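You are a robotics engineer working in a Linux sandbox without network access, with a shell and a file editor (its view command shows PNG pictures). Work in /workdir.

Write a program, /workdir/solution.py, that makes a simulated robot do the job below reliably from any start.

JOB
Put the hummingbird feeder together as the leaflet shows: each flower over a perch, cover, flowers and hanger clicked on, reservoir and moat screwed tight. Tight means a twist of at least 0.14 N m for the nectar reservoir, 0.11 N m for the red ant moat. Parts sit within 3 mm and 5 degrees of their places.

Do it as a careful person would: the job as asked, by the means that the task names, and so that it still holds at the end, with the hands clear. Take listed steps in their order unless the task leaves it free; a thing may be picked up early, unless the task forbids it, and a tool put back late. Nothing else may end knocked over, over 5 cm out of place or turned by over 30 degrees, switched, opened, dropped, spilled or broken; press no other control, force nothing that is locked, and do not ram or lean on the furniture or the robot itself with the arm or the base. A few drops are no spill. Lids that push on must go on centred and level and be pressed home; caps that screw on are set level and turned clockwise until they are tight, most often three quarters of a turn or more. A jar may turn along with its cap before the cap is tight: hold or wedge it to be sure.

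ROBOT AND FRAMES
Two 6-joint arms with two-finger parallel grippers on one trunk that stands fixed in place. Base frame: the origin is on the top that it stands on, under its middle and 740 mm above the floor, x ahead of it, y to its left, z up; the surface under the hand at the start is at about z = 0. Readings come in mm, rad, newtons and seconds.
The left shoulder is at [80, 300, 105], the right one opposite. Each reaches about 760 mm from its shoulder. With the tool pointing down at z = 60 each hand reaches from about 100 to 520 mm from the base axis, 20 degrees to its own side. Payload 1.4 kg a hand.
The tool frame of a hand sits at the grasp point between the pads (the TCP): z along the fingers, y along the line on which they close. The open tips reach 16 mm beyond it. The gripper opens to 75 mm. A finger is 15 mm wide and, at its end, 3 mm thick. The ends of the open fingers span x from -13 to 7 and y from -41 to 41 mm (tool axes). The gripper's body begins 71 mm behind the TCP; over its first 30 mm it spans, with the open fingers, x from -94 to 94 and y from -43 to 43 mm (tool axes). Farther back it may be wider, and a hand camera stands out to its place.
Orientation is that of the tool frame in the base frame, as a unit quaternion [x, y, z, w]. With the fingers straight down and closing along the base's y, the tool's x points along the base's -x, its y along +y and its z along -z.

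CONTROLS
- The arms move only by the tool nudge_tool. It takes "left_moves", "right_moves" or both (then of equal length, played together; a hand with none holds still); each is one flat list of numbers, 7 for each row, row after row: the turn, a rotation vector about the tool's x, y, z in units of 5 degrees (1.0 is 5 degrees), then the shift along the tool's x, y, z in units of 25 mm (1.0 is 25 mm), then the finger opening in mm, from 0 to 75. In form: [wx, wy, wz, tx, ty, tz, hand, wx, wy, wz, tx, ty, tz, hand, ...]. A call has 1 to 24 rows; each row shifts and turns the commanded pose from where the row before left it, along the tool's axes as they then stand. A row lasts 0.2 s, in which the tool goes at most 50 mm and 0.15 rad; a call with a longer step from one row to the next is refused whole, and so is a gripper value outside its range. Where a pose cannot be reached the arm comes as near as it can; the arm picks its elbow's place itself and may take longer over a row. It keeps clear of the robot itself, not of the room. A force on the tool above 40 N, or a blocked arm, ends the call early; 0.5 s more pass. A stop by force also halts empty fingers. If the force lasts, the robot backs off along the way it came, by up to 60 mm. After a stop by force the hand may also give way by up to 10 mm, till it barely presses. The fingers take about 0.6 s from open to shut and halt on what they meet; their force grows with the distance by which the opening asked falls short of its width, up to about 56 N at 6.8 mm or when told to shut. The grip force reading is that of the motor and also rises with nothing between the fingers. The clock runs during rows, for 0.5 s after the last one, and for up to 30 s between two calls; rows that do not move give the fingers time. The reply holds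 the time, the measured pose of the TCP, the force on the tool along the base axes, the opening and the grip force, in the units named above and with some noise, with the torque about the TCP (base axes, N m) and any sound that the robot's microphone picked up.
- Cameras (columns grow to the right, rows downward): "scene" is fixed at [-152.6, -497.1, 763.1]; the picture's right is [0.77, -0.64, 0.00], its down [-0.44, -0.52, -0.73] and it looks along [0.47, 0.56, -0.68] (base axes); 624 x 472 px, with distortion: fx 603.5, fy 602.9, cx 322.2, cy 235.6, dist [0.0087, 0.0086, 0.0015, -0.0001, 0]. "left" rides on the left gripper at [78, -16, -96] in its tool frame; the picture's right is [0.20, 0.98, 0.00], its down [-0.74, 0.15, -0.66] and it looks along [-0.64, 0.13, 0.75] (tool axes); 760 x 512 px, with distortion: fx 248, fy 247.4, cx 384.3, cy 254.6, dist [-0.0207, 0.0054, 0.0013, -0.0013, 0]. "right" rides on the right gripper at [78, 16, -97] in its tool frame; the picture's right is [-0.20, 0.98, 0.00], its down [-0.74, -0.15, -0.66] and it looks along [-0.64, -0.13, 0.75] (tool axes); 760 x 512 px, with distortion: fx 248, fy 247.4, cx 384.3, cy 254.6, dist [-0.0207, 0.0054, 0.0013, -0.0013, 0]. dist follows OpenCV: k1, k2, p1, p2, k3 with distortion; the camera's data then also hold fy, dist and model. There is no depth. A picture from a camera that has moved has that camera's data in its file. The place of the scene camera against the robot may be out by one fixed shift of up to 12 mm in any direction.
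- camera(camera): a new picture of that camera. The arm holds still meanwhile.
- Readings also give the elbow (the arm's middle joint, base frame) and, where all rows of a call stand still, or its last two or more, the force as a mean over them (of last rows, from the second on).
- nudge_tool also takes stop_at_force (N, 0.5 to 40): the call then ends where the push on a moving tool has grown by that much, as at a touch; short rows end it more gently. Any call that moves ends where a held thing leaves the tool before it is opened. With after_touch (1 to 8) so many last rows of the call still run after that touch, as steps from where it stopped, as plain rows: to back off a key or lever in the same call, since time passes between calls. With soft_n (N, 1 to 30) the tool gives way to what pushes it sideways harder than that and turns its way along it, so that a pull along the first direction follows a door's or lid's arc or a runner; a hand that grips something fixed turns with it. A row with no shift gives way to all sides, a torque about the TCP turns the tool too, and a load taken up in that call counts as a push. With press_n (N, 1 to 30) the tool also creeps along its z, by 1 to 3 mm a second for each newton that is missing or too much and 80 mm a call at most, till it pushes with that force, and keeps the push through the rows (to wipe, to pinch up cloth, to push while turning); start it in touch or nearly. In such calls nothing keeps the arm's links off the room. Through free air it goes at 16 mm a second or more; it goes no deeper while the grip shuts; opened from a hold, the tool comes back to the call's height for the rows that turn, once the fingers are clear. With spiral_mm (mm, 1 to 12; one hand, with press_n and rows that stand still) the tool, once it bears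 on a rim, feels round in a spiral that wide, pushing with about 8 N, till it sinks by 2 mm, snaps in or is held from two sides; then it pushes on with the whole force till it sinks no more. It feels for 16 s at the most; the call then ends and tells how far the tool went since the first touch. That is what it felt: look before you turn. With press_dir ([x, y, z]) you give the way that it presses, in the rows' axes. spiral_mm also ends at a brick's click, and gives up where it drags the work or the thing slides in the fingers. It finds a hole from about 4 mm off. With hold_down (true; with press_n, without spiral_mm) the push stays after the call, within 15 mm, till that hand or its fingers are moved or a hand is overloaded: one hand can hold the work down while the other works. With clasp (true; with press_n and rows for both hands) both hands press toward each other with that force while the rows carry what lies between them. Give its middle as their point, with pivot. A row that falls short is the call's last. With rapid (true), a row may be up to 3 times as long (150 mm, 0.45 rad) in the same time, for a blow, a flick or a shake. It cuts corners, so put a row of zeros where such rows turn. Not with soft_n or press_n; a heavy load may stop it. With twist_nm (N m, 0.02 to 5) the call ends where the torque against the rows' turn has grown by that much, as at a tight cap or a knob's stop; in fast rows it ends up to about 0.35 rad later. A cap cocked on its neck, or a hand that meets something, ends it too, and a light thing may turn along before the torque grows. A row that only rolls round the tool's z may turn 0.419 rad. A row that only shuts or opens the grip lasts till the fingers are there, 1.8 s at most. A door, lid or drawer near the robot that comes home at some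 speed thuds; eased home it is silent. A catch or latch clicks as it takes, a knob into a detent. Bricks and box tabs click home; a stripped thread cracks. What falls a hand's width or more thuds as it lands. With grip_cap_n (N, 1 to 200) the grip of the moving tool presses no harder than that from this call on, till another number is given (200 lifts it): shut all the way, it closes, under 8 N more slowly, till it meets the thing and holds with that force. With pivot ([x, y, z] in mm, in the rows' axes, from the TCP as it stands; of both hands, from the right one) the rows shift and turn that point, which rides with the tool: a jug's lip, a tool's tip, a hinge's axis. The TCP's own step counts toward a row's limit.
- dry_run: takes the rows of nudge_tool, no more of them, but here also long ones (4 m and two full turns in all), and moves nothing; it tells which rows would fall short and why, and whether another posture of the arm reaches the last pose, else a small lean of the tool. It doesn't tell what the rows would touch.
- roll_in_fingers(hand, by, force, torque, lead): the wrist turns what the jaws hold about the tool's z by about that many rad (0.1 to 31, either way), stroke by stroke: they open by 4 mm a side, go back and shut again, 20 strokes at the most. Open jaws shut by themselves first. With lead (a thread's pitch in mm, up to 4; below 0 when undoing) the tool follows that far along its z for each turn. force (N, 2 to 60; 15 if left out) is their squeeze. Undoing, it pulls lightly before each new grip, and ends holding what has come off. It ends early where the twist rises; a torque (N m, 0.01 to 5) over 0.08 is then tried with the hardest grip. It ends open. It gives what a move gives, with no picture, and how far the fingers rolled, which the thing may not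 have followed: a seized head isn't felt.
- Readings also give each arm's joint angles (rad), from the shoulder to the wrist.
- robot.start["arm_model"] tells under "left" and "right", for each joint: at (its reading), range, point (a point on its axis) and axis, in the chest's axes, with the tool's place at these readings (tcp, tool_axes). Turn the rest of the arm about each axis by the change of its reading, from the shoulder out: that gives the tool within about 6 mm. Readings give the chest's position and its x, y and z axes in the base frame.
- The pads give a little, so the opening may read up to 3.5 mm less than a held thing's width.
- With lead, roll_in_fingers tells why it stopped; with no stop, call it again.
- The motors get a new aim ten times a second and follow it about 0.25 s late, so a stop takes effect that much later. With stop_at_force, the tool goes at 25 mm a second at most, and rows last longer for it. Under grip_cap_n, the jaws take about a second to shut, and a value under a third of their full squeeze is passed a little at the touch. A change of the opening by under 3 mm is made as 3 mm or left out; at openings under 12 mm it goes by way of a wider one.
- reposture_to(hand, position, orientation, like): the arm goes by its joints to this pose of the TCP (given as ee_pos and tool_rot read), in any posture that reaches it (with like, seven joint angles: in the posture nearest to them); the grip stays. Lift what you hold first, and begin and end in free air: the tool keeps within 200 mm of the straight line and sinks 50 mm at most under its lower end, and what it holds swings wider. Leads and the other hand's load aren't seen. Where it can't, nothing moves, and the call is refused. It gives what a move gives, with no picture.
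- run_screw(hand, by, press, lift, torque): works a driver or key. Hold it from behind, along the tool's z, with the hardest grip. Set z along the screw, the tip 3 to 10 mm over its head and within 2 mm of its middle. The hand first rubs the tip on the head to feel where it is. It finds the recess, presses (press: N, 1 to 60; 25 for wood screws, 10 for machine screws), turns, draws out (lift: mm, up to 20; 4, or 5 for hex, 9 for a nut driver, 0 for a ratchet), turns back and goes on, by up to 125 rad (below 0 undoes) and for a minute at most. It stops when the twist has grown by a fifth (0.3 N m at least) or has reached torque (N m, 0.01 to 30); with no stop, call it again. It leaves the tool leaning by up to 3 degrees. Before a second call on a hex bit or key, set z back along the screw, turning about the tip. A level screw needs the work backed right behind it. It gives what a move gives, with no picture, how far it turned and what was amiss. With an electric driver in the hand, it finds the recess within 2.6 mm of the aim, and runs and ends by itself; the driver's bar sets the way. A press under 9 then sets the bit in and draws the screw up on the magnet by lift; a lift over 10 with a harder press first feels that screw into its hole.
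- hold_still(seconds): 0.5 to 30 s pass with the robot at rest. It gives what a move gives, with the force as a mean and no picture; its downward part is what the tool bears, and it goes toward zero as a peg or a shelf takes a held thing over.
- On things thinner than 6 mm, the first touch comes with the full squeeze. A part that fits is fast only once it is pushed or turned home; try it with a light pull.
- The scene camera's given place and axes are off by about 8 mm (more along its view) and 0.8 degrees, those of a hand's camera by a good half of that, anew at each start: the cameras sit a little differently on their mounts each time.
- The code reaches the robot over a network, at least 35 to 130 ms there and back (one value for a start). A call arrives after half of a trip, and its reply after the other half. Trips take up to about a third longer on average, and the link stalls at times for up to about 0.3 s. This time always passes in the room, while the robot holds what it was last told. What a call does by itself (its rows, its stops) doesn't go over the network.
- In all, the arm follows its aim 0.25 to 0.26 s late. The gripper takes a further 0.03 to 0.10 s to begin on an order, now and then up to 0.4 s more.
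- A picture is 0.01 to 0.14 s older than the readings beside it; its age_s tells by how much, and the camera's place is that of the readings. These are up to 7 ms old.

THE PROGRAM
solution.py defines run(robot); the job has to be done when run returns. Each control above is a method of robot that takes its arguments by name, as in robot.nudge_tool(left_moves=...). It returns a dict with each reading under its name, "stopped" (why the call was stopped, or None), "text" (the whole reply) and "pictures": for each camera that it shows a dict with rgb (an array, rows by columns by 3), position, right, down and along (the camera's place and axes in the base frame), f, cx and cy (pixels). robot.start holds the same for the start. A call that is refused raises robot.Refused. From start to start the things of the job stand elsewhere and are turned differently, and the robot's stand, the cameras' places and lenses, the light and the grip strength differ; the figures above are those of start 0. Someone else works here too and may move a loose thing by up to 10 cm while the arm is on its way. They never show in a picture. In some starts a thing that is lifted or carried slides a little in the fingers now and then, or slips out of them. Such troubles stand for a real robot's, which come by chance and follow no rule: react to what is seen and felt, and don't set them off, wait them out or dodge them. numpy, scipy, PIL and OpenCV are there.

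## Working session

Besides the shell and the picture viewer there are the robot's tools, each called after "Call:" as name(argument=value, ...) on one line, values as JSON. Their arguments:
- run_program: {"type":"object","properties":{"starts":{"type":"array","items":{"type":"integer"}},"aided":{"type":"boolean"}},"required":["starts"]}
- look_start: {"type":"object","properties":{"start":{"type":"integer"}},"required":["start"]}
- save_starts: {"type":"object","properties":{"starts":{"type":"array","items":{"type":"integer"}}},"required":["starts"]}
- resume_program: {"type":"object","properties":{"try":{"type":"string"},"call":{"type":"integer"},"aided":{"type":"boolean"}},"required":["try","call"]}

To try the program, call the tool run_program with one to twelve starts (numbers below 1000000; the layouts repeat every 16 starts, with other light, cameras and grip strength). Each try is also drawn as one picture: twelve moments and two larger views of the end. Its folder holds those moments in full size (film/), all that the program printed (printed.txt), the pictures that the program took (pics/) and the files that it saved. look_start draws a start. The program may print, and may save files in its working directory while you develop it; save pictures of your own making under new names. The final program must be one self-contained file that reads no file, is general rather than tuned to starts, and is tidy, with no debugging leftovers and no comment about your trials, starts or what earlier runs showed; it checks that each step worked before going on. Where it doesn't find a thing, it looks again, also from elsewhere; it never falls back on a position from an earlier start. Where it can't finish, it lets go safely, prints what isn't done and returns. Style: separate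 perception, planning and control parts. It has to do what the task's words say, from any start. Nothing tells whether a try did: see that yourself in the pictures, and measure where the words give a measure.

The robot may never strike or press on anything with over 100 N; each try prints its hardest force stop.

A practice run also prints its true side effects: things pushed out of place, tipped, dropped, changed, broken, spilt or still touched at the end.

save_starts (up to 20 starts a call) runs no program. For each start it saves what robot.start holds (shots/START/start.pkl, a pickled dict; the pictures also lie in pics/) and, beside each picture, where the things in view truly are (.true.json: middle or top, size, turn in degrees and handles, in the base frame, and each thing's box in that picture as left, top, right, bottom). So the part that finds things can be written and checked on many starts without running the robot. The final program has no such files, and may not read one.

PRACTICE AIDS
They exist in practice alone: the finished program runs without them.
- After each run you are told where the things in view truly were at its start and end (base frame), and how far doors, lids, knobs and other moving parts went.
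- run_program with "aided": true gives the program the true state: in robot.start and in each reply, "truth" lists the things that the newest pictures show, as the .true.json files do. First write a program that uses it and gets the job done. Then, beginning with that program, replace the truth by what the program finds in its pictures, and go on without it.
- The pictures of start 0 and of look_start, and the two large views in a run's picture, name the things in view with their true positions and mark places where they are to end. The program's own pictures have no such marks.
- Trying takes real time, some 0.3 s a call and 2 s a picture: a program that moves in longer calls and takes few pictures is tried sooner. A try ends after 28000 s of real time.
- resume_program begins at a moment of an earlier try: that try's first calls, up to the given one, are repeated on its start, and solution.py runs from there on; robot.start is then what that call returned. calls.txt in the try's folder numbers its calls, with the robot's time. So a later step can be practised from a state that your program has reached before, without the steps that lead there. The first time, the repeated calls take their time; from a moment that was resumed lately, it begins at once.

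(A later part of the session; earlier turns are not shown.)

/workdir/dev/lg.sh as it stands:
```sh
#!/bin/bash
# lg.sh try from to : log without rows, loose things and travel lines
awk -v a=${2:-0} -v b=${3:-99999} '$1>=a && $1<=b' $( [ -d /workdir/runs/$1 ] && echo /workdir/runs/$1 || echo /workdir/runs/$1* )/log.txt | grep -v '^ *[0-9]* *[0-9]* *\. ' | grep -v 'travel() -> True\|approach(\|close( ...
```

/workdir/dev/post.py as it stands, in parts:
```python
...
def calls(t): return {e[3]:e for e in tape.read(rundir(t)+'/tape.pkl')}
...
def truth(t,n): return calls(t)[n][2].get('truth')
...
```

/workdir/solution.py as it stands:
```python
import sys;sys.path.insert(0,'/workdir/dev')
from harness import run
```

```bash
cd /workdir; cp dev/versions/090.py solution.py; for r in 226 234; do echo == $r; grep "LEAN\|PRINT" runs/093_start$r/log.txt | sed -E 's/ +/ /g' | cut -c1-210 | head -24; done
```

```text
== 226
 94 271 PRINT Trying again: EXP drop baffle d81.
 115 334 LEAN baffle 6s near [241. -4. 48.] [239. -21. 24.]t25 T[([250.0, -24.0, 23.0], 24)]
 117 351 PRINT Trying again: no baffle in sight.
 153 434 PRINT Trying again: EXP drop cover d74.
 173 486 LEAN cover 9s near [352. 92. 60.] [356. 92. 30.]t13 T[([367.0, 90.0, 31.0], 14)]
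 176 506 PRINT Trying again: no cover in sight.
 220 617 PRINT Trying again: EXP drop perch d86.
 365 938 LEAN perch 6s near [201. 29. 70.] [191. 50. 21.]t57 T[([225.0, -6.0, 14.0], 3), ([202.0, 52.0, 14.0], 90), ([363.0, -6.0, 14.0], 3)]
 373 966 LEAN perch 5s near [201. 29. 70.] none T[([225.0, -6.0, 14.0], 3), ([202.0, 52.0, 14.0], 90), ([363.0, -6.0, 14.0], 3)]
 375 978 LEAN perch 5s near [201. 29. 70.] none T[([225.0, -6.0, 14.0], 3), ([202.0, 52.0, 14.0], 90), ([363.0, -6.0, 14.0], 3)]
 377 989 LEAN perch 6s near [201. 29. 70.] none T[([225.0, -6.0, 14.0], 3), ([202.0, 52.0, 14.0], 90), ([363.0, -6.0, 14.0], 3)]
 380 1005 LEAN perch 0s near [ 68. -440. 9.] none T[]
 382 1010 LEAN perch 0s near [ 68. -440. 9.] none T[]
 384 1014 LEAN perch 0s near [ 68. -440. 9.] none T[]
 386 1018 LEAN perch 0s near [ 68. -440. 9.] none T[]
 388 1023 LEAN perch 0s near [ 527. -443. 9.] none T[]
 390 1028 LEAN perch 0s near [ 527. -443. 9.] none T[]
 392 1031 LEAN perch 0s near [ 527. -443. 9.] none T[]
 394 1035 LEAN perch 0s near [ 527. -443. 9.] none T[]
 394 1035 PRINT Trying again: no perch in sight.
 405 1074 PRINT Trying again: the perch isn't where it was.
 433 1159 LEAN perch 1s near [329. 121. 39.] none T[([202.0, 52.0, 14.0], 90), ([364.0, 132.0, 14.0], 2), ([363.0, -6.0, 14.0], 3)]
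 436 1171 LEAN perch 0s near [329. 121. 39.] none T[([202.0, 52.0, 14.0], 90), ([364.0, 132.0, 14.0], 2), ([363.0, -6.0, 14.0], 3)]
 439 1181 LEAN perch 4s near [329. 121. 39.] none T[([225.0, -6.0, 14.0], 3), ([202.0, 52.0, 14.0], 90), ([364.0, 132.0, 14.0], 2), ([363.0, -6.0, 14.0], 3)]
== 234
 51 148 PRINT Trying again: EXP drop baffle d35.
 73 196 LEAN baffle 6s near [248. 52. 49.] [248. 52. 34.]t6 T[([247.0, 59.0, 33.0], 6)]
 78 217 PRINT Trying again: no baffle in sight.
 79 227 PRINT Trying again: the right arm has no clear path.
 112 301 PRINT Trying again: the cover didn't show plainly.
 122 328 PRINT Trying again: EXP drop cover d75.
 143 382 LEAN cover 9s near [236. 92. 62.] [233. 97. 30.]t13 T[([230.0, 103.0, 31.0], 13)]
 145 397 PRINT Trying again: no cover in sight.
 189 506 PRINT Trying again: EXP drop perch d67.
 245 650 PRINT Trying again: the perch didn't show plainly.
 321 834 LEAN perch 0s near [222. 66. 70.] none T[([345.0, 108.0, 14.0], 3), ([347.0, -30.0, 14.0], 3), ([107.0, 118.0, 14.0], 90), ([107.0, 141.0, 15.0], 90)]
 323 841 LEAN perch 5s near [222. 66. 70.] none T[([345.0, 108.0, 14.0], 3), ([347.0, -30.0, 14.0], 3), ([107.0, 118.0, 14.0], 90), ([107.0, 141.0, 15.0], 90)]
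 326 857 LEAN perch 4s near [222. 66. 70.] none T[([345.0, 108.0, 14.0], 3), ([347.0, -30.0, 14.0], 3), ([107.0, 118.0, 14.0], 90), ([107.0, 141.0, 15.0], 90)]
 329 871 LEAN perch 2s near [222. 66. 70.] [131. 108. 47.]t47 T[([345.0, 108.0, 14.0], 3), ([347.0, -30.0, 14.0], 3), ([107.0, 118.0, 14.0], 90), ([107.0, 141.0, 15.0], 90)]
 333 882 LEAN perch 0s near [236. 379. 9.] none T[]
 335 887 LEAN perch 0s near [236. 379. 9.] none T[]
 337 892 LEAN perch 0s near [236. 379. 9.] none T[]
 339 896 LEAN perch 0s near [236. 379. 9.] none T[]
 341 899 LEAN perch 0s near [237. 379. 9.] none T[]
 343 904 LEAN perch 0s near [237. 379. 9.] none T[]
 346 915 LEAN perch 0s near [237. 379. 9.] none T[]
 348 920 LEAN perch 0s near [237. 379. 9.] none T[]
 348 920 PRINT Trying again: no perch in sight.
 378 1002 LEAN perch 4s near [131. 108. 47.] none T[([107.0, 118.0, 14.0], 90), ([107.0, 141.0, 15.0], 90)]
```

```bash
cd /workdir; dev/pp <<'E'
for run,ns in (('093_start226',(222,226,230,396,400)),('093_start234',(191,195,240,245,330,345,400))):
    c=calls(run)
    for n in ns:
        k=min(k for k in c if k>=n and c[k][0]=='camera');print(run,k,[(t['centre'],t['tilt'],t['yaw']) for t in truth(run,k) or [] if NAMES[t['name']] is PERCH])
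    calls.cache_clear()
E
bash dev/lg.sh 093_start234 189 350 | cut -c1-150 | grep -v "LOOK\|insert\|press\|examine" | head -60
```

```text
093_start226 222 [([139.0, 99.0, 10.0], 0, -38.0), ([202.0, 52.0, 14.0], 90, 66.0), ([81.0, -445.0, 10.0], 0, 22.0), ([541.0, -446.0, 10.0], 0, -80.0)]
093_start226 227 [([140.0, 98.0, 41.0], 1, -38.0), ([202.0, 52.0, 14.0], 90, 66.0), ([81.0, -445.0, 10.0], 0, 22.0), ([541.0, -446.0, 10.0], 0, -80.0)]
093_start226 230 [([222.0, -3.0, 46.0], 1, -135.0), ([202.0, 52.0, 14.0], 90, 66.0), ([81.0, -445.0, 10.0], 0, 22.0), ([541.0, -446.0, 10.0], 0, -80.0)]
093_start226 397 [([364.0, 132.0, 14.0], 2, 45.0), ([363.0, -6.0, 14.0], 3, -45.0)]
093_start226 401 [([225.0, -6.0, 14.0], 3, -135.0), ([202.0, 52.0, 14.0], 90, 66.0), ([364.0, 132.0, 14.0], 2, 45.0), ([363.0, -6.0, 14.0], 3, -45.0)]
093_start234 191 [([231.0, 385.0, 10.0], 0, 123.0), ([35.0, 125.0, 10.0], 0, -9.0), ([143.0, 122.0, 14.0], 90, 162.0), ([508.0, -284.0, 10.0], 0, -134.0)]
093_start234 197 [([231.0, 385.0, 10.0], 0, 123.0), ([35.0, 126.0, 44.0], 0, -7.0), ([143.0, 122.0, 14.0], 90, 162.0), ([508.0, -284.0, 10.0], 0, -134.0)]
093_start234 241 [([231.0, 385.0, 10.0], 0, 123.0), ([348.0, -30.0, 14.0], 3, -45.0), ([107.0, 118.0, 14.0], 90, -141.0), ([107.0, 141.0, 15.0], 90, -100.0)]
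093_start234 245 [([231.0, 385.0, 10.0], 0, 123.0), ([348.0, -30.0, 14.0], 3, -45.0), ([107.0, 118.0, 14.0], 90, -141.0), ([107.0, 141.0, 15.0], 90, -100.0)]
093_start234 331 [([345.0, 108.0, 14.0], 3, 46.0), ([347.0, -30.0, 14.0], 3, -44.0), ([107.0, 118.0, 14.0], 90, -141.0), ([107.0, 141.0, 15.0], 90, -100.0)]
093_start234 346 [([345.0, 108.0, 14.0], 3, 46.0), ([347.0, -30.0, 14.0], 3, -44.0), ([107.0, 118.0, 14.0], 90, -141.0), ([107.0, 141.0, 15.0], 90, -100.0)]
093_start234 401 [([345.0, 108.0, 14.0], 3, 46.0), ([347.0, -30.0, 14.0], 3, -44.0), ([107.0, 118.0, 14.0], 90, -141.0), ([107.0, 141.0, 15.0], 90, -100.0)]
189 PRINT Trying again: EXP drop perch d67.
189 == CK a perch
189 pick() -> [right tilt20 at[26 122 21] c1.2 b[] gNone] 
189 pick() -> [right tilt28 at[511 -285 20] c2.4 b[] gNone] 
189 pick() -> [right tilt20 at[26 122 21] c1.2 b[] gNone] 
197 put_on(perch perch@[39 122 44] [right tilt21 at[339 -30 24] c1.0 b[] g3])
220 == CK a perch
220 == CK a perch
220 pick() -> [right tilt28 at[511 -285 20] c2.5 b[] gNone] 
228 set_down(perch@[506 -293 41] [right tilt28 at[123 127 19] c2.4 b[] gNone])
236 pick() -> [left tilt10 at[124 130 21] c0.6 b[] gNone] 
239 make_out(perch@[113 105 10])
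245 SETBACK the perch didn't show plainly
245 PRINT Trying again: the perch didn't show plainly.
245 == CK a perch
245 search()
248 pick() -> [left tilt20 at[246 365 21] c2.2 b[] gNone] 
255 set_down(perch@[236 379 43] [left tilt20 at[318 234 19] c2.1 b[] gNone])
265 pick() -> [left tilt10 at[318 230 21] c0.5 b[] gNone] 
272 put_on(perch perch@[314 220 42] [left tilt11 at[339 91 25] c0.4 b[] g0])
293 == CK a perch
293 == CK a perch
293 search()
296 search()
298 search()
300 search()
302 search()
304 search()
306 check_seats(perch perch@[13 0 10])
306 make_out(perch@[209 99 14])
312 make_out(perch@[210 -39 14])
319 retrace(perch)
321 LEAN perch near [222 66 70] none T[([345.0, 108.0, 14.0], 3), ([347.0, -30.0, 14.0], 3), ([107.0, 118.0, 14.0], 90), ([107.0, 141.0, 15.0], 90)]
323 LEAN perch near [222 66 70] none T[([345.0, 108.0, 14.0], 3), ([347.0, -30.0, 14.0], 3), ([107.0, 118.0, 14.0], 90), ([107.0, 141.0, 15.0], 90)]
326 LEAN perch near [222 66 70] none T[([345.0, 108.0, 14.0], 3), ([347.0, -30.0, 14.0], 3), ([107.0, 118.0, 14.0], 90), ([107.0, 141.0, 15.0], 90)]
329 LEAN perch near [222 66 70] [131 108 47]t47 T[([345.0, 108.0, 14.0], 3), ([347.0, -30.0, 14.0], 3), ([107.0, 118.0, 14.0], 90), ([107.0, 141.0, 15
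329 make_out(perch@[131 108 47])
333 LEAN perch near [236 379 9] none T[]
335 LEAN perch near [236 379 9] none T[]
337 LEAN perch near [236 379 9] none T[]
339 LEAN perch near [236 379 9] none T[]
341 LEAN perch near [237 379 9] none T[]
343 LEAN perch near [237 379 9] none T[]
346 LEAN perch near [237 379 9] none T[]
348 LEAN perch near [237 379 9] none T[]
348 PRINT Trying again: no perch in sight.
348 == CK a perch
348 search()
350 search()
```

```bash
cd /workdir; ls -la; ls dev dev/versions | head -80; cmp solution.py dev/versions/090.py && echo same; cat dev/limit.json; cat dev/build.py; wc -l src/*
```

```text
total 216
drwxr-xr-x   9 agent agent   4096 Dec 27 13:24 .
drwxr-xr-x  22 root  root    4096 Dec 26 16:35 ..
drwxr-xr-x   3 agent agent   4096 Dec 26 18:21 build
drwxr-xr-x   4 agent agent   4096 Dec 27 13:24 dev
-rw-r--r--   1 agent agent    610 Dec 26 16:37 lay.py
-rw-r--r--   1 agent agent   1459 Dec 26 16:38 map.py
drwxr-xr-x   2 agent agent   4096 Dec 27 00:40 pics
drwxr-xr-x 227 agent agent  12288 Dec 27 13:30 runs
drwxr-xr-x  18 agent agent   4096 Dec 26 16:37 shots
-rw-r--r--   1 agent agent 166017 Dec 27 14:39 solution.py
drwxr-xr-x   2 agent agent   4096 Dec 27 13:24 src
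drwxr-xr-x   3 agent agent   4096 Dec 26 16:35 start0
dev:
__pycache__
ba.py
base0.py
base_stats.py
build.py
calib.py
contact.py
data.py
ed.py
eng.py
errm.py
exp_askew.py
exp_bias.py
exp_cock.py
exp_drop.py
exp_far.py
exp_jitter.py
exp_late.py
exp_lean.py
exp_seats.py
exp_settle.py
exp_spiral.py
exp_topple.py
final.py
fitfing.py
grasps16.py
harness.py
kin0.py
lean_off.py
lg.sh
lib1.py
lib2.py
limit.json
mock.py
post.py
pp
prof.py
reach.py
replay.py
rests.py
resume.json
righting.py
searches.py
shapes.py
sheet.py
show.py
sight.py
solution_harness.py
t215.py
tape.py
twist.py
versions
wrist_stats.py
yaw.py

dev/versions:
055.py
057.py
058.py
072_core.py
082_core.py
083_core.py
085.py
090.py
same
{"setbacks":24,"exp":"exp_lean.py","drops":{"baffle":[1,[15,95],5],"cover":[1,[10,110],5],"perch":[1,[45,110],25],"flower":[1,[30,110],5],"reservoir":[1,[30,100],10],"moat":[1,[70,130],-70],"hanger":[1,[60,120],-100]}}
import glob,sys
parts=[open(f).read().rstrip('\n') for f in sorted(glob.glob('/workdir/src/[0-9]*.py'))]
src='\n\n\n'.join(parts)+'\n'
open('/workdir/build/core.py','w').write(src)
if len(sys.argv)>1 and sys.argv[1]=='final': open('/workdir/solution.py','w').write(src)
print(src.count('\n'),'lines')
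    20 src/00_head.py
   210 src/10_geometry.py
   111 src/20_shapes.py
   143 src/30_kinematics.py
   158 src/40_edges.py
   279 src/45_search.py
   225 src/50_filter.py
   511 src/55_world.py
   204 src/60_room.py
   432 src/65_grasps.py
   337 src/70_control.py
   654 src/80_task.py
  3284 total
```

```bash
cd /workdir; cat src/20_shapes.py; cat src/65_grasps.py
```

```text
# ======================================================================================
# Models: the parts and the other things on the table
# ======================================================================================

QUARTER = np.pi / 2
PEG_RADIUS, SPIGOT_RADIUS, COVER_DECK = 84.0, 48.8, 10.6


@dataclass(frozen=True, eq=False)
class Kind:
    """A kind of thing. Its z axis points up in the finished feeder, from its foot."""
    name: str
    count: int
    shape: Shape
    colours: tuple  # from the foot up, changing at the heights in `bands`
    period: float   # the turn about z that leaves it looking the same; 0 if it is round
    tilts: tuple    # turns about x at which it rests on a table, the usual one first
    bands: tuple = ()
    toppled: tuple = ()  # further tilts at which it may come to lie after a fall
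    tipping: tuple = ()  # tilts at which it can be let go, so that it falls over to the nearest of those

    def colour_at(self, points):
        return np.array(self.colours)[np.searchsorted(self.bands, points[:, Z])]

    @lru_cache(maxsize=None)
    def lying(self, tilt):
        """Its pose on the table at a tilt, with its middle over the origin."""
        pose = spin(tilt * DEG, X) @ shift(-self.shape.middle)
        return raised(pose, -apply(pose, self.shape.vertices)[:, Z].min())

    def rests(self, fallen=False):
        return [self.lying(tilt) for tilt in self.tilts + self.toppled * fallen]

    def period_at(self, rest):
        """The turn about the vertical that leaves it looking the same in that resting pose."""
        return self.period if abs(rest[Z, Z]) > 0.999 else 2 * np.pi


def fourfold(*pieces):
    return [placed(spin(k * QUARTER), piece) for k in range(4) for piece in pieces]


def basin_shape():
    return Shape([lathe([(67.5, 0), (67.6, 25.5), (64, 25.5), (63.8, 4)], 64), lathe([(5, 4), (5, 19.2)], 16)]
                 + fourfold(box((65, 92.5), (-8.7, 8.7), (0, 3.5)),
                            box((PEG_RADIUS - 3.4, PEG_RADIUS + 3.4), (-3.4, 3.4), (3.5, 20.2))))


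def baffle_shape():
    return Shape([lathe([(38.2, 0), (38.2, 1.7), (11, 1.7), (11, 17.3), (5.3, 17.3), (5.3, 1)], 40)])


def cover_shape():
    spigot = lathe([(3.7, COVER_DECK), (3.7, 20.4), (3, 21.6), (1.7, 21.6), (1.7, 21.7)], 12)
    return Shape([lathe([(70.7, 0), (71.4, COVER_DECK), (18.9, COVER_DECK), (18.9, 28.7), (14.2, 28.7), (14.2, 1)], 64)]
                 + fourfold(placed(shift([SPIGOT_RADIUS]), spigot)))


def perch_shape():
    wall = circle(24)
    hole = 3.7 * wall / abs(wall).max(1)[:, None]
    bar = lathe([(1.4, -21.4), (2.45, -20.3), (2.8, -18.8), (2.8, 18.8), (2.45, 20.3), (1.4, 21.4)], 12)
    return Shape([loft([level(7.95 * wall, 0), level(7.95 * wall, 19), level(hole, 19), level(hole, 1)]),
                  placed(raised(spin(QUARTER, Y), 3.6), lathe([(3, 6), (3, 31.7)], 12)),
                  placed(shift([31.7, 0, 3.1]) @ spin(QUARTER, X), bar)], grain=1)


def flower_shape():
    return Shape([lathe([(8.9, 0), (8.9, 14.3), (13.45, 14.3), (13.65, 21.8), (3.8, 21.8), (3.8, 21.9)], 24)], grain=1)


def reservoir_shape():
    return Shape([lathe([(13.85, 0), (13.85, 17), (18, 17.5), (18.2, 21.5), (28.85, 45.9), (28.85, 121.2),
                         (24.5, 127.7), (18.8, 132.9), (18.8, 134.5), (3.5, 134.7), (3.5, 147.9)], 32)])


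def moat_shape():
    return Shape([lathe([(24.5, 0), (24.6, 26.1), (21.4, 26.1), (21.4, 4.4), (9.2, 4.4), (9.2, 28), (3.85, 28),
                         (3.85, 39.1)], 32)])


def hanger_shape():
    arc = np.linspace(-0.72, 3.57, 18)
    hook = np.vstack([[0, 19], [0, 25.7], [0.8, 28.5], np.c_[13.9 * np.cos(arc), 45.9 + 13.9 * np.sin(arc)]])
    return Shape([lathe([(14.6, 0), (14.6, 2.9), (8.55, 2.9), (8.55, 18.2), (6.75, 19.9)], 24), wire(hook, 2.25)],
                 grain=1)


def leaflet_shape():
    return Shape([placed(spin(LEAFLET_LEAN, Y), box((0, 3), (-210, 210), (1.5, LEAFLET_LENGTH))),
                  box((4, 193), (-210, 210), (0, 2))], grain=6)


LEAFLET_LEAN, LEAFLET_LENGTH = 30 * DEG, 306
RED, PINK, YELLOW, GREEN, WHITE, BLACK, TAN, CREAM = range(8)

BASIN = Kind("basin", 1, basin_shape(), (RED,), QUARTER, (0,))
BAFFLE = Kind("baffle", 1, baffle_shape(), (WHITE,), 0, (0,))
COVER = Kind("cover", 1, cover_shape(), (RED,), QUARTER, (0,))
PERCH = Kind("perch", 4, perch_shape(), (GREEN,), 2 * np.pi, (0,))
FLOWER = Kind("flower", 4, flower_shape(), (YELLOW,), 0, (0,), toppled=(71, 180), tipping=(105,))
RESERVOIR = Kind("reservoir", 1, reservoir_shape(), (RED, PINK, RED), 0, (90,), bands=(18.5, 132.5))
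MOAT = Kind("moat", 1, moat_shape(), (RED,), 0, (0,))
HANGER = Kind("hanger", 1, hanger_shape(), (BLACK,), 2 * np.pi, (101, -101))
BLOCK = Kind("drying block", 1, Shape([box((-40, 40), (-40, 40), (0, 6.9)),
                                       lathe([(30, 6.9), (30, 26), (14.8, 26), (14.8, 6.9)], 32)]),
             (TAN,), QUARTER, (0,))
LEAFLET = Kind("leaflet", 1, leaflet_shape(), (CREAM,), 2 * np.pi, (0,))

PARTS = (BASIN, BAFFLE, COVER, PERCH, FLOWER, RESERVOIR, MOAT, HANGER)
SMALL_THINGS = PARTS + (BLOCK,)
# ======================================================================================
# Planning: grasps, regrasps and the work spot
# ======================================================================================

BEARINGS = np.arange(24) * 15 * DEG
FEEDER_RADIUS = 122


@dataclass(frozen=True, eq=False)
class Grip:
    """A way to hold a part: by a round stretch of it, from any bearing and at various pitches."""
    kind: Kind
    height: float        # where on the part's axis the pads close
    point: tuple         # the same point in the tool frame
    width: float
    opening: float
    force: float
    pitches: tuple       # degrees between the tool and the part's axis
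    rolls: tuple = (0,)  # degrees about the tool's z
    cost: float = 0
    slant: float = 0     # how far the hand draws back for each millimetre that it lifts
    lean: float = 0      # for a stretch that is round about another axis: degrees between the two

    @cached_property
    def grasps(self):
        """Tool poses in the part's frame, by bearing and attitude."""
        pitch, roll = lattice(self.pitches, self.rolls).T * DEG
        return (raised(spin(self.lean * DEG, X), self.height) @ tool_down(BEARINGS[:, None], pitch) @ spin(roll)
                @ shift(-np.array(self.point)))

    @lru_cache(maxsize=None)
    def penalties(self, side):
        """The cost of each grasp. The hand must touch the part nowhere else, and both pads should meet it well."""
        def gaps(opening, shortfall=0):
            hand = hand_spheres(side, round(opening))
            points = apply(self.grasps.reshape(-1, 4, 4), hand[:, :3] - [shortfall, 0, shortfall])
            return self.kind.shape.gaps(points, hand[:, 3], 3).reshape(*self.grasps.shape[:2], -1)

        def missed(shortfall):
            fingers = gaps(self.width, shortfall)[..., :FINGER_SPHERES]
            return np.maximum(fingers[..., ::2].min(-1), fingers[..., 1::2].min(-1)) > 0
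        usable = (np.minimum(gaps(self.opening), gaps(self.width + 7)).min(-1) > 1.2) & ~missed(0)
        return np.where(usable, self.cost + 2.5 * missed(1.2) + 1.5 * missed(2.4) + 0.7 * missed(3.6), np.inf)

    def lifted(self, tools, lift):
        return raised(shift(-self.slant * lift * tools[..., :3, Z] * [1, 1, 0]) @ tools, lift)


def with_makeshifts(usual, *changes):
    """The usual grip on a part, and variants of it for a part that lies awkwardly."""
    return (usual, *[replace(usual, **{"cost": 1, **change}) for change in changes])


FROM_ABOVE = (-30, -20, -10, 0, 10, 20, 28, 36, 43, 49)
FROM_BEYOND = dict(pitches=(-37, -33, -28, -23), point=(0, 0, 11))  # for a part that lies close to the arm's base
GRIPS = {grips[0].kind: grips for grips in (
    with_makeshifts(Grip(BASIN, 15.2, (0, 0, 8), 10, 32, 45, FROM_ABOVE)),
    with_makeshifts(Grip(BAFFLE, 13.5, (0, 0, 8), 21, 40, 35, FROM_ABOVE)),
    with_makeshifts(Grip(COVER, 23, (0, 0, 8), 37.6, 58, 45, FROM_ABOVE)),
    with_makeshifts(Grip(PERCH, 13, (0, 0, 8), 15.6, 32, 30, FROM_ABOVE), dict(FROM_BEYOND, height=15)),
    with_makeshifts(Grip(FLOWER, 18, (0, 0, 8), 26.7, 42, 40, FROM_ABOVE), FROM_BEYOND),
    with_makeshifts(Grip(RESERVOIR, 92, (0, 0, 1), 58, 75, 25, (50, 58, 66, 74, 82, 90, 105, 120, 135)),
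                    dict(pitches=(-60, -75, -90, -105, -120)),
                    dict(pitches=(-90, 66, 90, 120), height=62, point=(0, 0, 5)),
                    dict(pitches=(-90, 66, 90, 120), height=110, point=(0, 0, 5)),
                    dict(pitches=(-115, -90, 90, 115, 140), height=6.5, point=(1, 0, 11), width=27.7, opening=48,
                         force=50, cost=3)),
    with_makeshifts(Grip(MOAT, 13, (0, 0, 7), 49, 68, 25, FROM_ABOVE)),
    with_makeshifts(Grip(HANGER, 14.2, (0, 0, 11), 16.8, 34, 25, (60, 68, 76, 84, 92)),
                    dict(pitches=(104, 116), point=(3, 0, 13)),
                    dict(pitches=(-56, -68, -80), height=13.5, point=(-6, 0, 11)),
                    dict(pitches=(-130, -115, -100, -85, 100, 115, 130, 140, 150), height=1.5, point=(-2, 0, 10),
                         width=29, opening=46, cost=1.5),
                    dict(pitches=(90,), rolls=(-90, 90), height=31, point=(0, 0, 14.5), width=62, opening=75,
                         cost=2.5)))}


def far_grip(kind, height, cost=1, **changes):
    """A grip with the ends of the fingers and a hand that is nearly flat."""
    usual = dict(point=(1.5, 0, 11), pitches=(50, 53, 56, 59, 63), rolls=(-26, -14, 0, 14, 26), slant=0.7)
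    return replace(GRIPS[kind][0], height=height, cost=cost, **{**usual, **changes})


# Further grips for a part that lies far away, has toppled, or can't be taken otherwise.
FINGERTIPS = dict(point=(4.5, 0, 14), cost=1.5)
ASKEW = dict(point=(0, 0, 12), pitches=(-46, -42, -37, -33, -28, -23), rolls=(-26, -14, 14, 26), slant=0, cost=3)
FAR_GRIPS = (
    far_grip(PERCH, 15.5, **ASKEW), far_grip(FLOWER, 18, **ASKEW),
    far_grip(BAFFLE, 14), far_grip(BAFFLE, 14.5, **FINGERTIPS),
    far_grip(COVER, 24.5), far_grip(COVER, 25.5, **FINGERTIPS),
    far_grip(PERCH, 15.5), far_grip(PERCH, 16, **FINGERTIPS),
    far_grip(FLOWER, 18, opening=39), far_grip(FLOWER, 18, point=(2.5, 0, 12.2), opening=39),
    far_grip(FLOWER, 18.5, **FINGERTIPS), far_grip(FLOWER, 19.5, point=(5.5, 0, 17), rolls=(0,)),
    far_grip(FLOWER, 18, point=(0, 0, 10), pitches=(-90, -71, -55, 71, 90, 105), rolls=(0,), slant=0),
    far_grip(FLOWER, 5, point=(0, 0, 12), pitches=(-160, -145, -135, -130, -125, -120, 130, 140, 150, 160, 180),
             rolls=(0,), width=17.8, opening=36, slant=0),
    far_grip(MOAT, 20, point=(3, 0, 12), rolls=(0,)), far_grip(MOAT, 35, width=7.7, opening=24, **FINGERTIPS),
    far_grip(RESERVOIR, 75, 2, point=(0, 0, 8), pitches=(25, 35, 45, 135, 145, 155), rolls=(0,)),
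    *[far_grip(HANGER, 45.9, 2, point=(3, 13.9 * side, 14), width=4.5, opening=17, lean=lean, rolls=(0,),
               pitches=(20, 28, 36, 43, 50, 56)) for side in (-1, 1) for lean in (-90, 90)])
# The grips for screwing or pressing a part that stands on the feeder.
TOP_GRIPS = {grip.kind: grip for grip in (
    *[GRIPS[kind][0] for kind in (BAFFLE, COVER, PERCH, FLOWER)],
    Grip(RESERVOIR, 108, (0, 0, 2), 58, 75, 22, (5, 10, 15, 20, 25, 30)),
    Grip(MOAT, 14, (0, 0, 6), 49, 75, 22, (20, 24, 28, 32, 36, 42)),
    Grip(HANGER, 16, (0, 0, 10), 16.8, 38, 35, (20, 24, 28, 32, 36, 42)))}


def equivalents(pose, period):
    """The pose with all the turns about its own z that look the same."""
    return pose[..., None, :, :] @ spin(BEARINGS[::max(1, round(period / BEARINGS[1]))])


def nearest_equivalent(pose, like, period):
    turn = heading(inverse(pose) @ like)
    return pose @ spin(np.round(turn / period) * period if period else turn)


def resting(kind, pose):
    """The pose, moved up or down until the part touches the table."""
    return raised(pose, -apply(pose, kind.shape.vertices)[:, Z].min())


def fallen_over(kind, pose):
    """The pose in which a part comes to rest when it is let go on the table."""
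    tilt, hinge = angle_between(pose[:3, Z], UP), np.cross(UP, pose[:3, Z])
    fall = min(np.abs(kind.tilts + kind.toppled) * DEG - tilt, key=abs)
    middle, turn = apply(pose, kind.shape.middle), np.r_[fall * hinge / (norm(hinge) + 1e-9), 0, 0, 0]
    return resting(kind, shift(middle) @ from_twist(turn) @ shift(-middle) @ pose)


def is_loose(body):
    """Whether it is a part that lies about and may be put elsewhere."""
    return body.kind in PARTS and body.kind is not BASIN and not body.parent


def table_gaps(side, tools, opening):
    """By how much the hand at each pose stays above the table, beyond a margin."""
    hand = hand_spheres(side, round(opening))
    return (tools[..., Z, :] @ np.c_[hand[:, :3], np.ones(len(hand))].T - 1.12 * hand[:, 3] - 1.4).min(-1)


def off_table(side, tools, opening):
    """The tool poses, raised by a few millimetres where the hand would touch the table."""
    return raised(tools, (0.01 - table_gaps(side, tools, opening)).clip(0, 7))


class Bench:
    """Rates tool poses for one arm; lower is better, and infinite is impossible."""
    BLOCKED = 7

    def __init__(self, world, side, body, fixed=()):
        self.room = Room(world, side, without=[body, *world.carried_by(body)], other_parked=True)
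        self.loose = np.array([is_loose(thing) and thing not in fixed for thing in self.room.things], bool)

    def costs(self, tools, grip, lift, allowed=True, collisions=True):
        """Cost of having the open hand at each pose and `lift` above it."""
        result, opening = np.full(tools.shape[:-2], np.inf), grip.opening
        usable = allowed & (tools[..., Z, Z] < 0.1)
        usable[usable] = table_gaps(self.room.side, tools[usable], opening) > 0
        q, spare = self.room.reach(np.stack([tools[usable], grip.lifted(tools[usable], lift)]))
        reached = spare.min(0) > 0
        usable[usable], q, spare = reached, q[:, reached], spare.min(0)[reached]
        tilts = np.arccos(-tools[usable][:, Z, Z].clip(-1, 1))
        costs = 0.8 * ramp(-spare, -0.3, 0) ** 2 + 0.6 * tilts ** 2 + 2 * tools[usable][:, Z, Y] ** 2
        costs += 0.5 * ramp(-q[0, :, ELBOW], -1, -0.6) + 4 * ramp(-q[0, :, ELBOW], -47 * DEG, -39 * DEG)
        costs += 3 * ramp(abs(q[0, :, WRIST]), LOCKED - 6 * DEG, LOCKED + 2 * DEG)
        if collisions and len(costs):
            low, high = (self.room.clearance(angles, opening) for angles in q)
            gaps, robot = np.minimum(low.things, high.things), np.minimum(low.robot, high.robot)
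            blocked = np.where(self.loose, self.BLOCKED, np.inf)
            costs += np.where(gaps > 2, 1.2 * ramp(-gaps, -14, -2) ** 2, blocked).sum(1)
            costs += np.where(robot > 2, ramp(-robot, -25, -2) ** 2, np.inf) + high.overhang / 20
        result[usable] = costs
        return result

    def blockers(self, tool, grip, lift):
        q = self.room.reach(np.stack([tool, grip.lifted(tool, lift)]))[0]
        gaps = self.room.clearance(q, grip.opening).things.min(0)
        return [thing for thing, gap in zip(self.room.things, gaps) if gap <= 2]


def is_clear(world, side, body, tool, opening):
    """Whether the hand can be at a tool pose without touching anything but the part."""
    room = Room(world, side, without=[body, *world.carried_by(body)], other_parked=True)
    q, spare = room.reach(tool[None])
    return spare[0] > -room.JOINT_MARGIN and room.clearance(q, opening).things.min(initial=ROOMY) > 0.3


def crowding(world, body, pose, margin):
    """The things on the table that would be too near to a part at that pose."""
    points = apply(pose, body.kind.shape.samples(5))
    return [thing for thing in world.bodies if thing is not body and not thing.parent and thing is not world.feeder
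            and thing.kind.shape.gaps(apply(inverse(thing.world), points), 0, margin).min() < margin]


def free_table(world, body, keep_clear):
    """A function that tells how far places on the table are from all that a part has to keep clear of."""
    cell, origin = 5, np.array([-100, -700])
    places = lattice(np.arange(170), np.arange(281)) * cell + origin
    free = world.floor.beyond(places) < 15
    bases = [(arm.base.world[:3, 3], 105) for arm in world.arms.values()]
    for centre, radius in [(np.zeros(3), 125), *bases, *keep_clear]:
        free &= norm(places - centre[:2]) > radius - 15
    free = np.pad(free.reshape(170, 281)[1:-1, 1:-1], 1)

    def cells(points):
        return tuple(np.moveaxis(np.round((points[..., :2] - origin) / cell).astype(int).clip(0, [169, 280]), -1, 0))
    for thing in world.bodies:
        if thing is not body and not isinstance(thing.parent, ArmModel):
            free[cells(apply(thing.world, thing.kind.shape.samples(4)))] = False
    distances = cell * cv2.distanceTransform(np.uint8(free), cv2.DIST_L2, 5)
    return lambda points: distances[cells(points)]


def free_poses(world, body, keep_clear, count, tilts):
    """Poses in which a part can be laid down at these tilts, at up to so many spots that lie well apart."""
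    kind, spots = body.kind, lattice(np.arange(90, 540, 20), np.arange(-560, 561, 20))
    rests = np.array([spin(yaw) @ rest for rest in map(kind.lying, tilts)
                      for yaw in np.arange(0, max(kind.period_at(rest), 1e-3), 30 * DEG)])
    outlines = apply(rests, kind.shape.samples(kind.shape.radius // 4))[..., :2]
    gaps = free_table(world, body, keep_clear)(spots[:, None, None] + outlines).min(2).clip(max=ROOMY)
    reaches = np.array([norm(spots - arm.base.world[:2, 3]) for arm in world.arms.values()])
    values = (np.where(gaps > 16, gaps / ROOMY, 0).mean(1) - ramp(reaches.min(0), 330, 520)
              - ramp(-reaches.min(0), -200, -120) - 0.5 * ramp(reaches.max(0), 450, 600))
    values[gaps.max(1) <= 16], poses = -np.inf, []
    while len(poses) < count and np.isfinite(values.max()):
        best = values.argmax()
        poses.append(shift(spots[best]) @ rests[gaps[best] > 16])
        values[norm(spots - spots[best]) < 55] = -np.inf
    return np.concatenate(poses + [rests[:0]])


@dataclass
class Goals:
    """Where a part is to go."""
    poses: np.ndarray
    costs: np.ndarray = 0.0
    lift: float = 35               # the height from which it is lowered there
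    steepness: float = np.pi       # the most that the tool may lean there
    keep_clear: tuple = ()         # circles (centre, radius) in which it is not put down on the way


@dataclass
class Move:
    """A tool pose at which to take a part or to let it go."""
    side: str
    tool: np.ndarray
    grip: Grip
    lift: float = 35
    cost: float = 0
    blockers: tuple = ()
    goal: int = None

    @property
    def hover(self):
        return self.grip.lifted(self.tool, self.lift)


class Router:
    """Finds the hands, grasps and stopovers on the table by which a part gets to one of its goals."""
    STOPOVER = 1.6

    def __init__(self, world, body, goals, fixed=()):
        self.world, self.body, self.goals, self.grips = world, body, goals, GRIPS[body.kind]
        if body.kind in world.fallen or not (body.parent or within_reach(body.middle, 520)):
            self.grips += tuple(grip for grip in FAR_GRIPS if grip.kind is body.kind)
        self.benches = {side: Bench(world, side, body, fixed) for side in SIDES}
        self.crowds = [crowding(world, body, pose, 8) for pose in goals.poses]
        self.goal_costs = goals.costs + np.array([
            sum(Bench.BLOCKED if is_loose(thing) and thing not in fixed else np.inf for thing in crowd)
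            for crowd in self.crowds])
        self.checked = set()

    def grasp_costs(self, poses, lift, steepness=np.pi, collisions=True):
        """Costs by pose, hand, bearing and attitude, the attitudes of all grips in a row."""
        def costs(side, grip):
            tools, penalties = poses[:, None, None] @ grip.grasps, grip.penalties(side)
            allowed = (penalties < np.inf) & (tools[..., Z, Z] <= -np.cos(steepness))
            return self.benches[side].costs(tools, grip, lift, allowed, collisions) + penalties
        return np.stack([np.concatenate([costs(side, grip) for grip in self.grips], -1) for side in SIDES], 1)

    def pooled(self, costs):
        """Gives each grasp the least cost of those that hold the part in a way that looks the same."""
        step = max(1, round(self.body.kind.period / BEARINGS[1]))
        turns = costs.reshape(*costs.shape[:-2], len(BEARINGS) // step, step, costs.shape[-1])
        return np.repeat(turns.min(-3, keepdims=True), turns.shape[-3], -3).reshape(costs.shape)

    @cached_property
    def finishing(self):
        """Costs by goal, hand, bearing and attitude of setting the part in its place."""
        costs = self.grasp_costs(self.goals.poses, self.goals.lift, self.goals.steepness)
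        return self.pooled(costs) + self.goal_costs[:, None, None, None]

    @cached_property
    def stopovers(self):
        kind = self.body.kind
        tilts = kind.tilts + (kind.toppled + kind.tipping) * (kind in self.world.fallen)
        return free_poses(self.world, self.body, self.goals.keep_clear, 14, tilts)

    @cached_property
    def handling(self):
        """Costs of the grasps at the stopovers. Collisions are looked into only where it matters."""
        return self.pooled(self.grasp_costs(self.stopovers, Move.lift, collisions=False))

    def onward(self):
        """For each stopover, the cost of getting on from there."""
        holding = self.finishing.min(0)
        toppling = abs(angle_between(self.stopovers[:, :3, Z], UP) - self.body.kind.tilts[0] * DEG)
        for _ in range(3):
            lying = (self.handling + holding).min((1, 2, 3)) + self.STOPOVER + 1.5 * toppling
            holding = np.minimum(holding, (self.handling + lying[:, None, None, None]).min(0))
        return lying

    def best_stopover(self, arrival, limit):
        """The stopover with the least cost of arriving (a function) and getting on, if that is under a limit."""
        while limit > self.STOPOVER + 0.6 and len(self.stopovers):
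            totals = arrival() + self.onward()
            best = totals.argmin()
            if totals[best] >= limit:
                break
            if best in self.checked:
                return best, totals[best]
            self.checked.add(best)
            self.handling[best] = self.pooled(self.grasp_costs(self.stopovers[best][None], Move.lift))[0]
        return None, limit

    def pick(self, shunned=()):
        """The move with which to take the part where it lies, or None. Shunned moves didn't work."""
        pose, sides, usual = self.body.world, list(SIDES), self.grips[0]
        grips = [grip for grip in self.grips for _ in grip.grasps[0]]
        tools = pose @ np.concatenate([grip.grasps for grip in self.grips], 1)
        tips = apply(pose, usual.height * UP)[Z] + usual.point[Z] - 16
        lift = np.clip(apply(pose, self.body.kind.shape.vertices)[:, Z].max() + 18 - tips, 32, 60)
        taking = self.grasp_costs(pose[None], lift)[0]
        for move in shunned:
            differences = (tools - move.tool)[..., :3, :]
            similar = (norm(norm(differences[..., :3])) < 0.6) & (norm(differences[..., 3]) < 30)
            taking[sides.index(move.side)] += 1.5 * similar
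        direct = taking + self.finishing
        stopover, cost = self.best_stopover(lambda: (taking + self.handling).min((1, 2, 3)), direct.min())
        if not np.isfinite(cost):
            return None
        totals = direct if stopover is None else (taking + self.handling[stopover])[None]
        _, hand, bearing, attitude = np.unravel_index(totals.argmin(), totals.shape)
        side, tool, grip = sides[hand], tools[bearing, attitude], grips[attitude]
        blockers = self.benches[side].blockers(tool, grip, lift)
        if stopover is None:
            blockers += self.finish(side, inverse(pose) @ tool, grip).blockers
        return Move(side, tool, grip, lift, cost, blockers)

    def holding(self, poses, side, grasp, grip):
        """Tool poses that hold the part at each of the poses, in all the turns that look the same."""
        return off_table(side, equivalents(poses, self.body.kind.period) @ grasp, grip.opening)

    def finish(self, side, grasp, grip):
        """The best way to set the part on a goal with the grasp that it has."""
        bench, tools, lift = self.benches[side], self.holding(self.goals.poses, side, grasp, grip), self.goals.lift
        costs = bench.costs(tools, grip, lift, tools[..., Z, Z] <= -np.cos(self.goals.steepness + 4 * DEG))
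        costs += self.goal_costs[:, None]
        best = np.unravel_index(costs.argmin(), costs.shape)
        blockers = bench.blockers(tools[best], grip, lift) + self.crowds[best[0]] if costs[best] < np.inf else []
        return Move(side, tools[best], grip, lift, costs[best], blockers, best[0])

    def place(self):
        """Where to bring the part that is in a hand: to a goal, or else to a stopover. None if nowhere."""
        side, grasp, grip = self.body.parent.side, inverse(self.body.pose), self.body.grip
        direct = self.finish(side, grasp, grip)
        if not direct.blockers and direct.cost < self.STOPOVER + 2:
            return direct
        tools = self.holding(self.stopovers, side, grasp, grip)
        costs = self.benches[side].costs(tools, grip, Move.lift)
        costs[costs > Bench.BLOCKED] = np.inf
        limit = np.inf if direct.blockers else direct.cost
        stopover, cost = self.best_stopover(lambda: costs.min(1), limit)
        if stopover is None and limit < np.inf:
            return direct
        if not np.isfinite(costs).any():
            return None
        stopover = costs.min(1).argmin() if stopover is None else stopover
        return Move(side, tools[stopover, costs[stopover].argmin()], grip, cost=cost)


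def top_grasp_costs(world, kind, poses, body=None):
    """Tool poses for screwing or pressing a part at poses on the feeder, and their costs, for each hand."""
    grip, result = TOP_GRIPS[kind], {}
    for side in SIDES:
        tools = poses[..., None, None, :, :] @ grip.grasps
        bench = Bench(world, side, body or world.of_kind(kind)[0], fixed=world.bodies)
        allowed = (grip.penalties(side) == 0) & (tools[..., Z, Z] < -np.cos(43 * DEG))
        result[side] = tools, bench.costs(tools, grip, 6, allowed)
    return result


def press_costs(world, kind, poses):
    """For each pose, the cost of the best grasp for pressing a part home there."""
    return np.min([costs.min((-2, -1)) for _, costs in top_grasp_costs(world, kind, poses).values()], 0)


def plan_press(world, body):
    """The hand and the tool pose with which to press a part home, or None."""
    options = [(costs.min(), side, tools[np.unravel_index(costs.argmin(), costs.shape)])
               for side, (tools, costs) in top_grasp_costs(world, body.kind, body.world, body).items()]
    cost, side, tool = min(options, key=lambda option: option[0])
    return Move(side, tool, TOP_GRIPS[body.kind]) if np.isfinite(cost) else None


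def plan_stroke(world, body):
    """The hand and the tool pose from which a part can be turned farthest clockwise (or None), and how far."""
    best, most = (None, 0), -np.inf
    for side, (tools, costs) in top_grasp_costs(world, body.kind, body.world, body).items():
        for first, pitch in np.argwhere(costs < 3):
            run = costs[(first - np.arange(10)) % len(BEARINGS), pitch]
            count = int(np.cumprod(run < 3).sum())
            value = count - 1 - 3 * run[:count].mean()
            if count > 2 and value > most:
                best, most = (Move(side, tools[first, pitch], TOP_GRIPS[body.kind]), (count - 1) * BEARINGS[1]), value
    return best


def choose_site(world, basin):
    """A pose for the basin where both arms work well and few things have to be put aside."""
    places = lattice(np.arange(225, 380, 5), np.arange(-130, 131, 5), [12])
    costs = ((places[:, X] - 285) / 45) ** 2 + (places[:, Y] / 65) ** 2
    for body in world.bodies:
        if body.root is not basin:
            gaps = body.kind.shape.gaps(apply(inverse(body.world), places), 0, 200)
            if body.kind in PARTS:
                costs += 0.7 * ramp(-gaps, -110, -100) + 0.4 * ramp(-gaps, -145, -110)
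            else:
                costs += (ramp(-gaps, -FEEDER_RADIUS - (60 if body.kind is LEAFLET else 35), -FEEDER_RADIUS) * 4) ** 2
    return shift(places[costs.argmin(), :2]) @ spin(QUARTER / 2)
```

```bash
cd /workdir; grep -n "toppled\|upright\|righting\|\.rests" src/*.py; diff -r /tmp/src090 src | head -220
```

```text
src/20_shapes.py:19:    toppled: tuple = ()  # further tilts at which it may come to lie after a fall
src/20_shapes.py:32:        return [self.lying(tilt) for tilt in self.tilts + self.toppled * fallen]
src/20_shapes.py:101:FLOWER = Kind("flower", 4, flower_shape(), (YELLOW,), 0, (0,), toppled=(71, 180), tipping=(105,))
src/45_search.py:147:    height = floor + apply(kind.rests()[0], kind.shape.middle)[Z]
src/45_search.py:191:                 for rest in kind.rests(kind in fallen)
src/45_search.py:211:    """The upright leaflet, by its pattern of red drawings on blank paper."""
src/45_search.py:218:    face = apply(LEAFLET.rests()[0] @ spin(LEAFLET_LEAN, Y), spots)
src/45_search.py:229:    return Sighting(LEAFLET, shift(best[:2]) @ spin(best[2]) @ LEAFLET.rests()[0], scores[0].max())
src/55_world.py:36:        """The frame about which it would slide: the tool's in a hand, else upright at its middle."""
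src/55_world.py:97:        self.fallen = set()  # the kinds of which one was lost or missed, and may have toppled
src/65_grasps.py:84:# Further grips for a part that lies far away, has toppled, or can't be taken otherwise.
src/65_grasps.py:127:    fall = min(np.abs(kind.tilts + kind.toppled) * DEG - tilt, key=abs)
src/65_grasps.py:298:        tilts = kind.tilts + (kind.toppled + kind.tipping) * (kind in self.world.fallen)
diff -r /tmp/src090/45_search.py src/45_search.py
27a28
>     grey |= not grey.any()
107a109,113
> 
>     @property
>     def likeness(self):
>         """The fit of its edges alone. A few points of an outline prove little."""
>         return (self.fit.support[0] + self.fit.detail[0]) / 2 * ramp(self.fit.extent[0], 0, 30)
diff -r /tmp/src090/55_world.py src/55_world.py
7a8
> LEANING = np.array([0.15, 0.15, 0.1, 10, 10, 8])
96a98
>         self.losses = []     # the kind and the last place of each thing that was lost
128a131
>             self.losses.append((body.kind, body.middle))
380c383
<     def check_sighting(self, view, sighting, ignored):
---
>     def check_sighting(self, view, sighting, ignored, deviations=GLIDE + 3 * ON_TABLE):
385,386c388
<         prior = camera @ self.belief.cov @ camera.T + spread_about(sighting.pose, shift(sighting.middle),
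<                                                                    GLIDE + 3 * ON_TABLE)
---
>         prior = camera @ self.belief.cov @ camera.T + spread_about(sighting.pose, shift(sighting.middle), deviations)
471a474,511
> 
>     # Finding a part that has fallen onto other things
> 
>     def find_leaning(self, picture, kind, place):
>         """Takes in a missing part if it shows near a place, at any height and tilt. Returns it or None."""
>         view = self.view(picture)
>         ignored = [index for index, body in enumerate(view.bodies) if not body.confirmed]
>         twins = [view.pixels(body.middle) for body in self.of_kind(kind) if body.confirmed]
>         sightings = [found for floor in (10, 30) for found in find_things(view, [kind], ignored, [kind], floor)
>                      if norm((found.middle - place)[:2]) < 150
>                      and all(norm(view.pixels(found.middle) - twin) > self.size_in(view, found) for twin in twins)]
>         for sighting in sightings:
>             sighting.fit = self.check_sighting(view, sighting, ignored, LEANING)
>         best = max((self.tilt_sighting(view, sighting, ignored)
>                     for sighting in sorted(sightings, key=lambda sighting: -sighting.rating)[:3]),
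>                    key=lambda sighting: sighting.likeness, default=None)
>         if best is None or best.likeness < CONVINCING:
>             return None
>         self.bodies = [body for body in self.bodies if body.confirmed or body.kind is not kind]
>         body = Body(self.belief, kind)
>         body.anchor(None, best.pose, 3 * LEANING)
>         body.confirmed = True
>         self.bodies.append(body)
>         self.fuse([self.outline_measure(self.cameras[picture.camera], [body], best.fit)])
>         return body
> 
>     def tilt_sighting(self, view, best, ignored):
>         """Fits a sighted part from tilts and distances round its pose, then round the best of these."""
>         for narrowing in (1, 0.4):
>             start, middle = best.pose, best.middle
>             for twist in self.random.normal(size=(20, 6)) * narrowing * [0.25, 0.25, 0.2, 2, 2, 2]:
>                 depth = (middle - view.eye) / norm(middle - view.eye) * self.random.normal() * narrowing * 14
>                 trial = replace(best, pose=shift(middle + depth) @ from_twist(twist) @ shift(-middle) @ start)
>                 trial.fit = self.check_sighting(view, trial, ignored, LEANING)
>                 trial.pose = view.camera @ trial.fit.poses[0]
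>                 if trial.likeness > best.likeness and apply(trial.pose, trial.kind.shape.vertices)[:, Z].min() > -6:
>                     best = trial
>         return best
diff -r /tmp/src090/70_control.py src/70_control.py
46a47
>         self.picture = None  # the newest one
61c62,63
<         self.world.observe(Picture(camera, self.robot.camera(camera=camera)["pictures"][camera]))
---
>         self.picture = Picture(camera, self.robot.camera(camera=camera)["pictures"][camera])
>         self.world.observe(self.picture)
diff -r /tmp/src090/80_task.py src/80_task.py
78a79,91
>     def retrace(self, kind):
>         """Looks closely round the last places where such a part was lost, since it may lie on other things."""
>         for place in reversed([place for lost, place in self.world.losses if lost is kind][-3:]):
>             spots, tried = np.c_[place[:2] + 40 * circle(6), np.full(6, 20)], []
>             while len(tried) < 4 and kind in self.world.missing():
>                 side = self.look_at(spots, np.ones(6), (190, 340), shunned=tried)
>                 if side is None or kind not in self.world.missing():
>                     break
>                 tried.append(self.world.cameras[side].world[:3, 3])
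>                 body = self.world.find_leaning(self.rig.picture, kind, place)
>                 if body and not self.make_out(body, tried[-1:]) and body in self.world.bodies:
>                     self.world.bodies.remove(body)
> 
246a260
> STEP_FOR = {step.kind: step for step in STEPS}
318c332
<             basin = self.in_hand() or self.scout.find(BASIN)[0]
---
>             basin = self.in_hand() or self.find_parts(BASIN)[0]
350c364
<             candidates = [body] if body else self.find_parts(step)
---
>             candidates = [body] if body else self.find_parts(step.kind)
362,363c376,377
<     def find_parts(self, step):
<         """The parts for a step that lie about. If there is none, one may have dropped onto its seat."""
---
>     def find_parts(self, kind):
>         """The parts of a kind that lie about. If there is none, one may have dropped on its seat or on other things."""
365c379
<             return self.scout.find(step.kind)
---
>             return self.scout.find(kind)
367c381,383
<             self.check_seats(step, Body(self.world.belief, step.kind))
---
>             if kind in STEP_FOR:
>                 self.check_seats(STEP_FOR[kind], Body(self.world.belief, kind))
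>             self.scout.retrace(kind)
629d644
<         step = next(step for step in STEPS if step.kind is PERCH)
635c650
<         return self.advance(step)
---
>         return self.advance(STEP_FOR[PERCH])
```

```bash
cd /workdir; echo '{"setbacks":8}' > dev/limit.json; python3 dev/build.py final; cp solution.py dev/versions/094.py; awk 'length>120' solution.py | wc -l; python3 -m py_compile solution.py && echo ok; python3 -m pyflakes solution.py 2>&1 | head; grep -n "truth\|open(\|aided\|harness\|pickle" solution.py | head; diff dev/versions/090.py solution.py | grep -c '^[<>]'; python3 -c "
import importlib.util as u
s=u.spec_from_file_location('s','solution.py'); m=u.module_from_spec(s); import sys; sys.modules['s']=m; s.loader.exec_module(m); print(m.run)"; ls runs | tail -5
```

```text
3306 lines
0
ok
python3.13: No module named pyflakes
2570:    def open(self, opening):
2772:        arm.open(opening)
3281:            arm.open(grip.opening)
87
<function run at 0x7fbfd866e2a0>
092_start237
093_start226
093_start228
093_start234
093_start236
```

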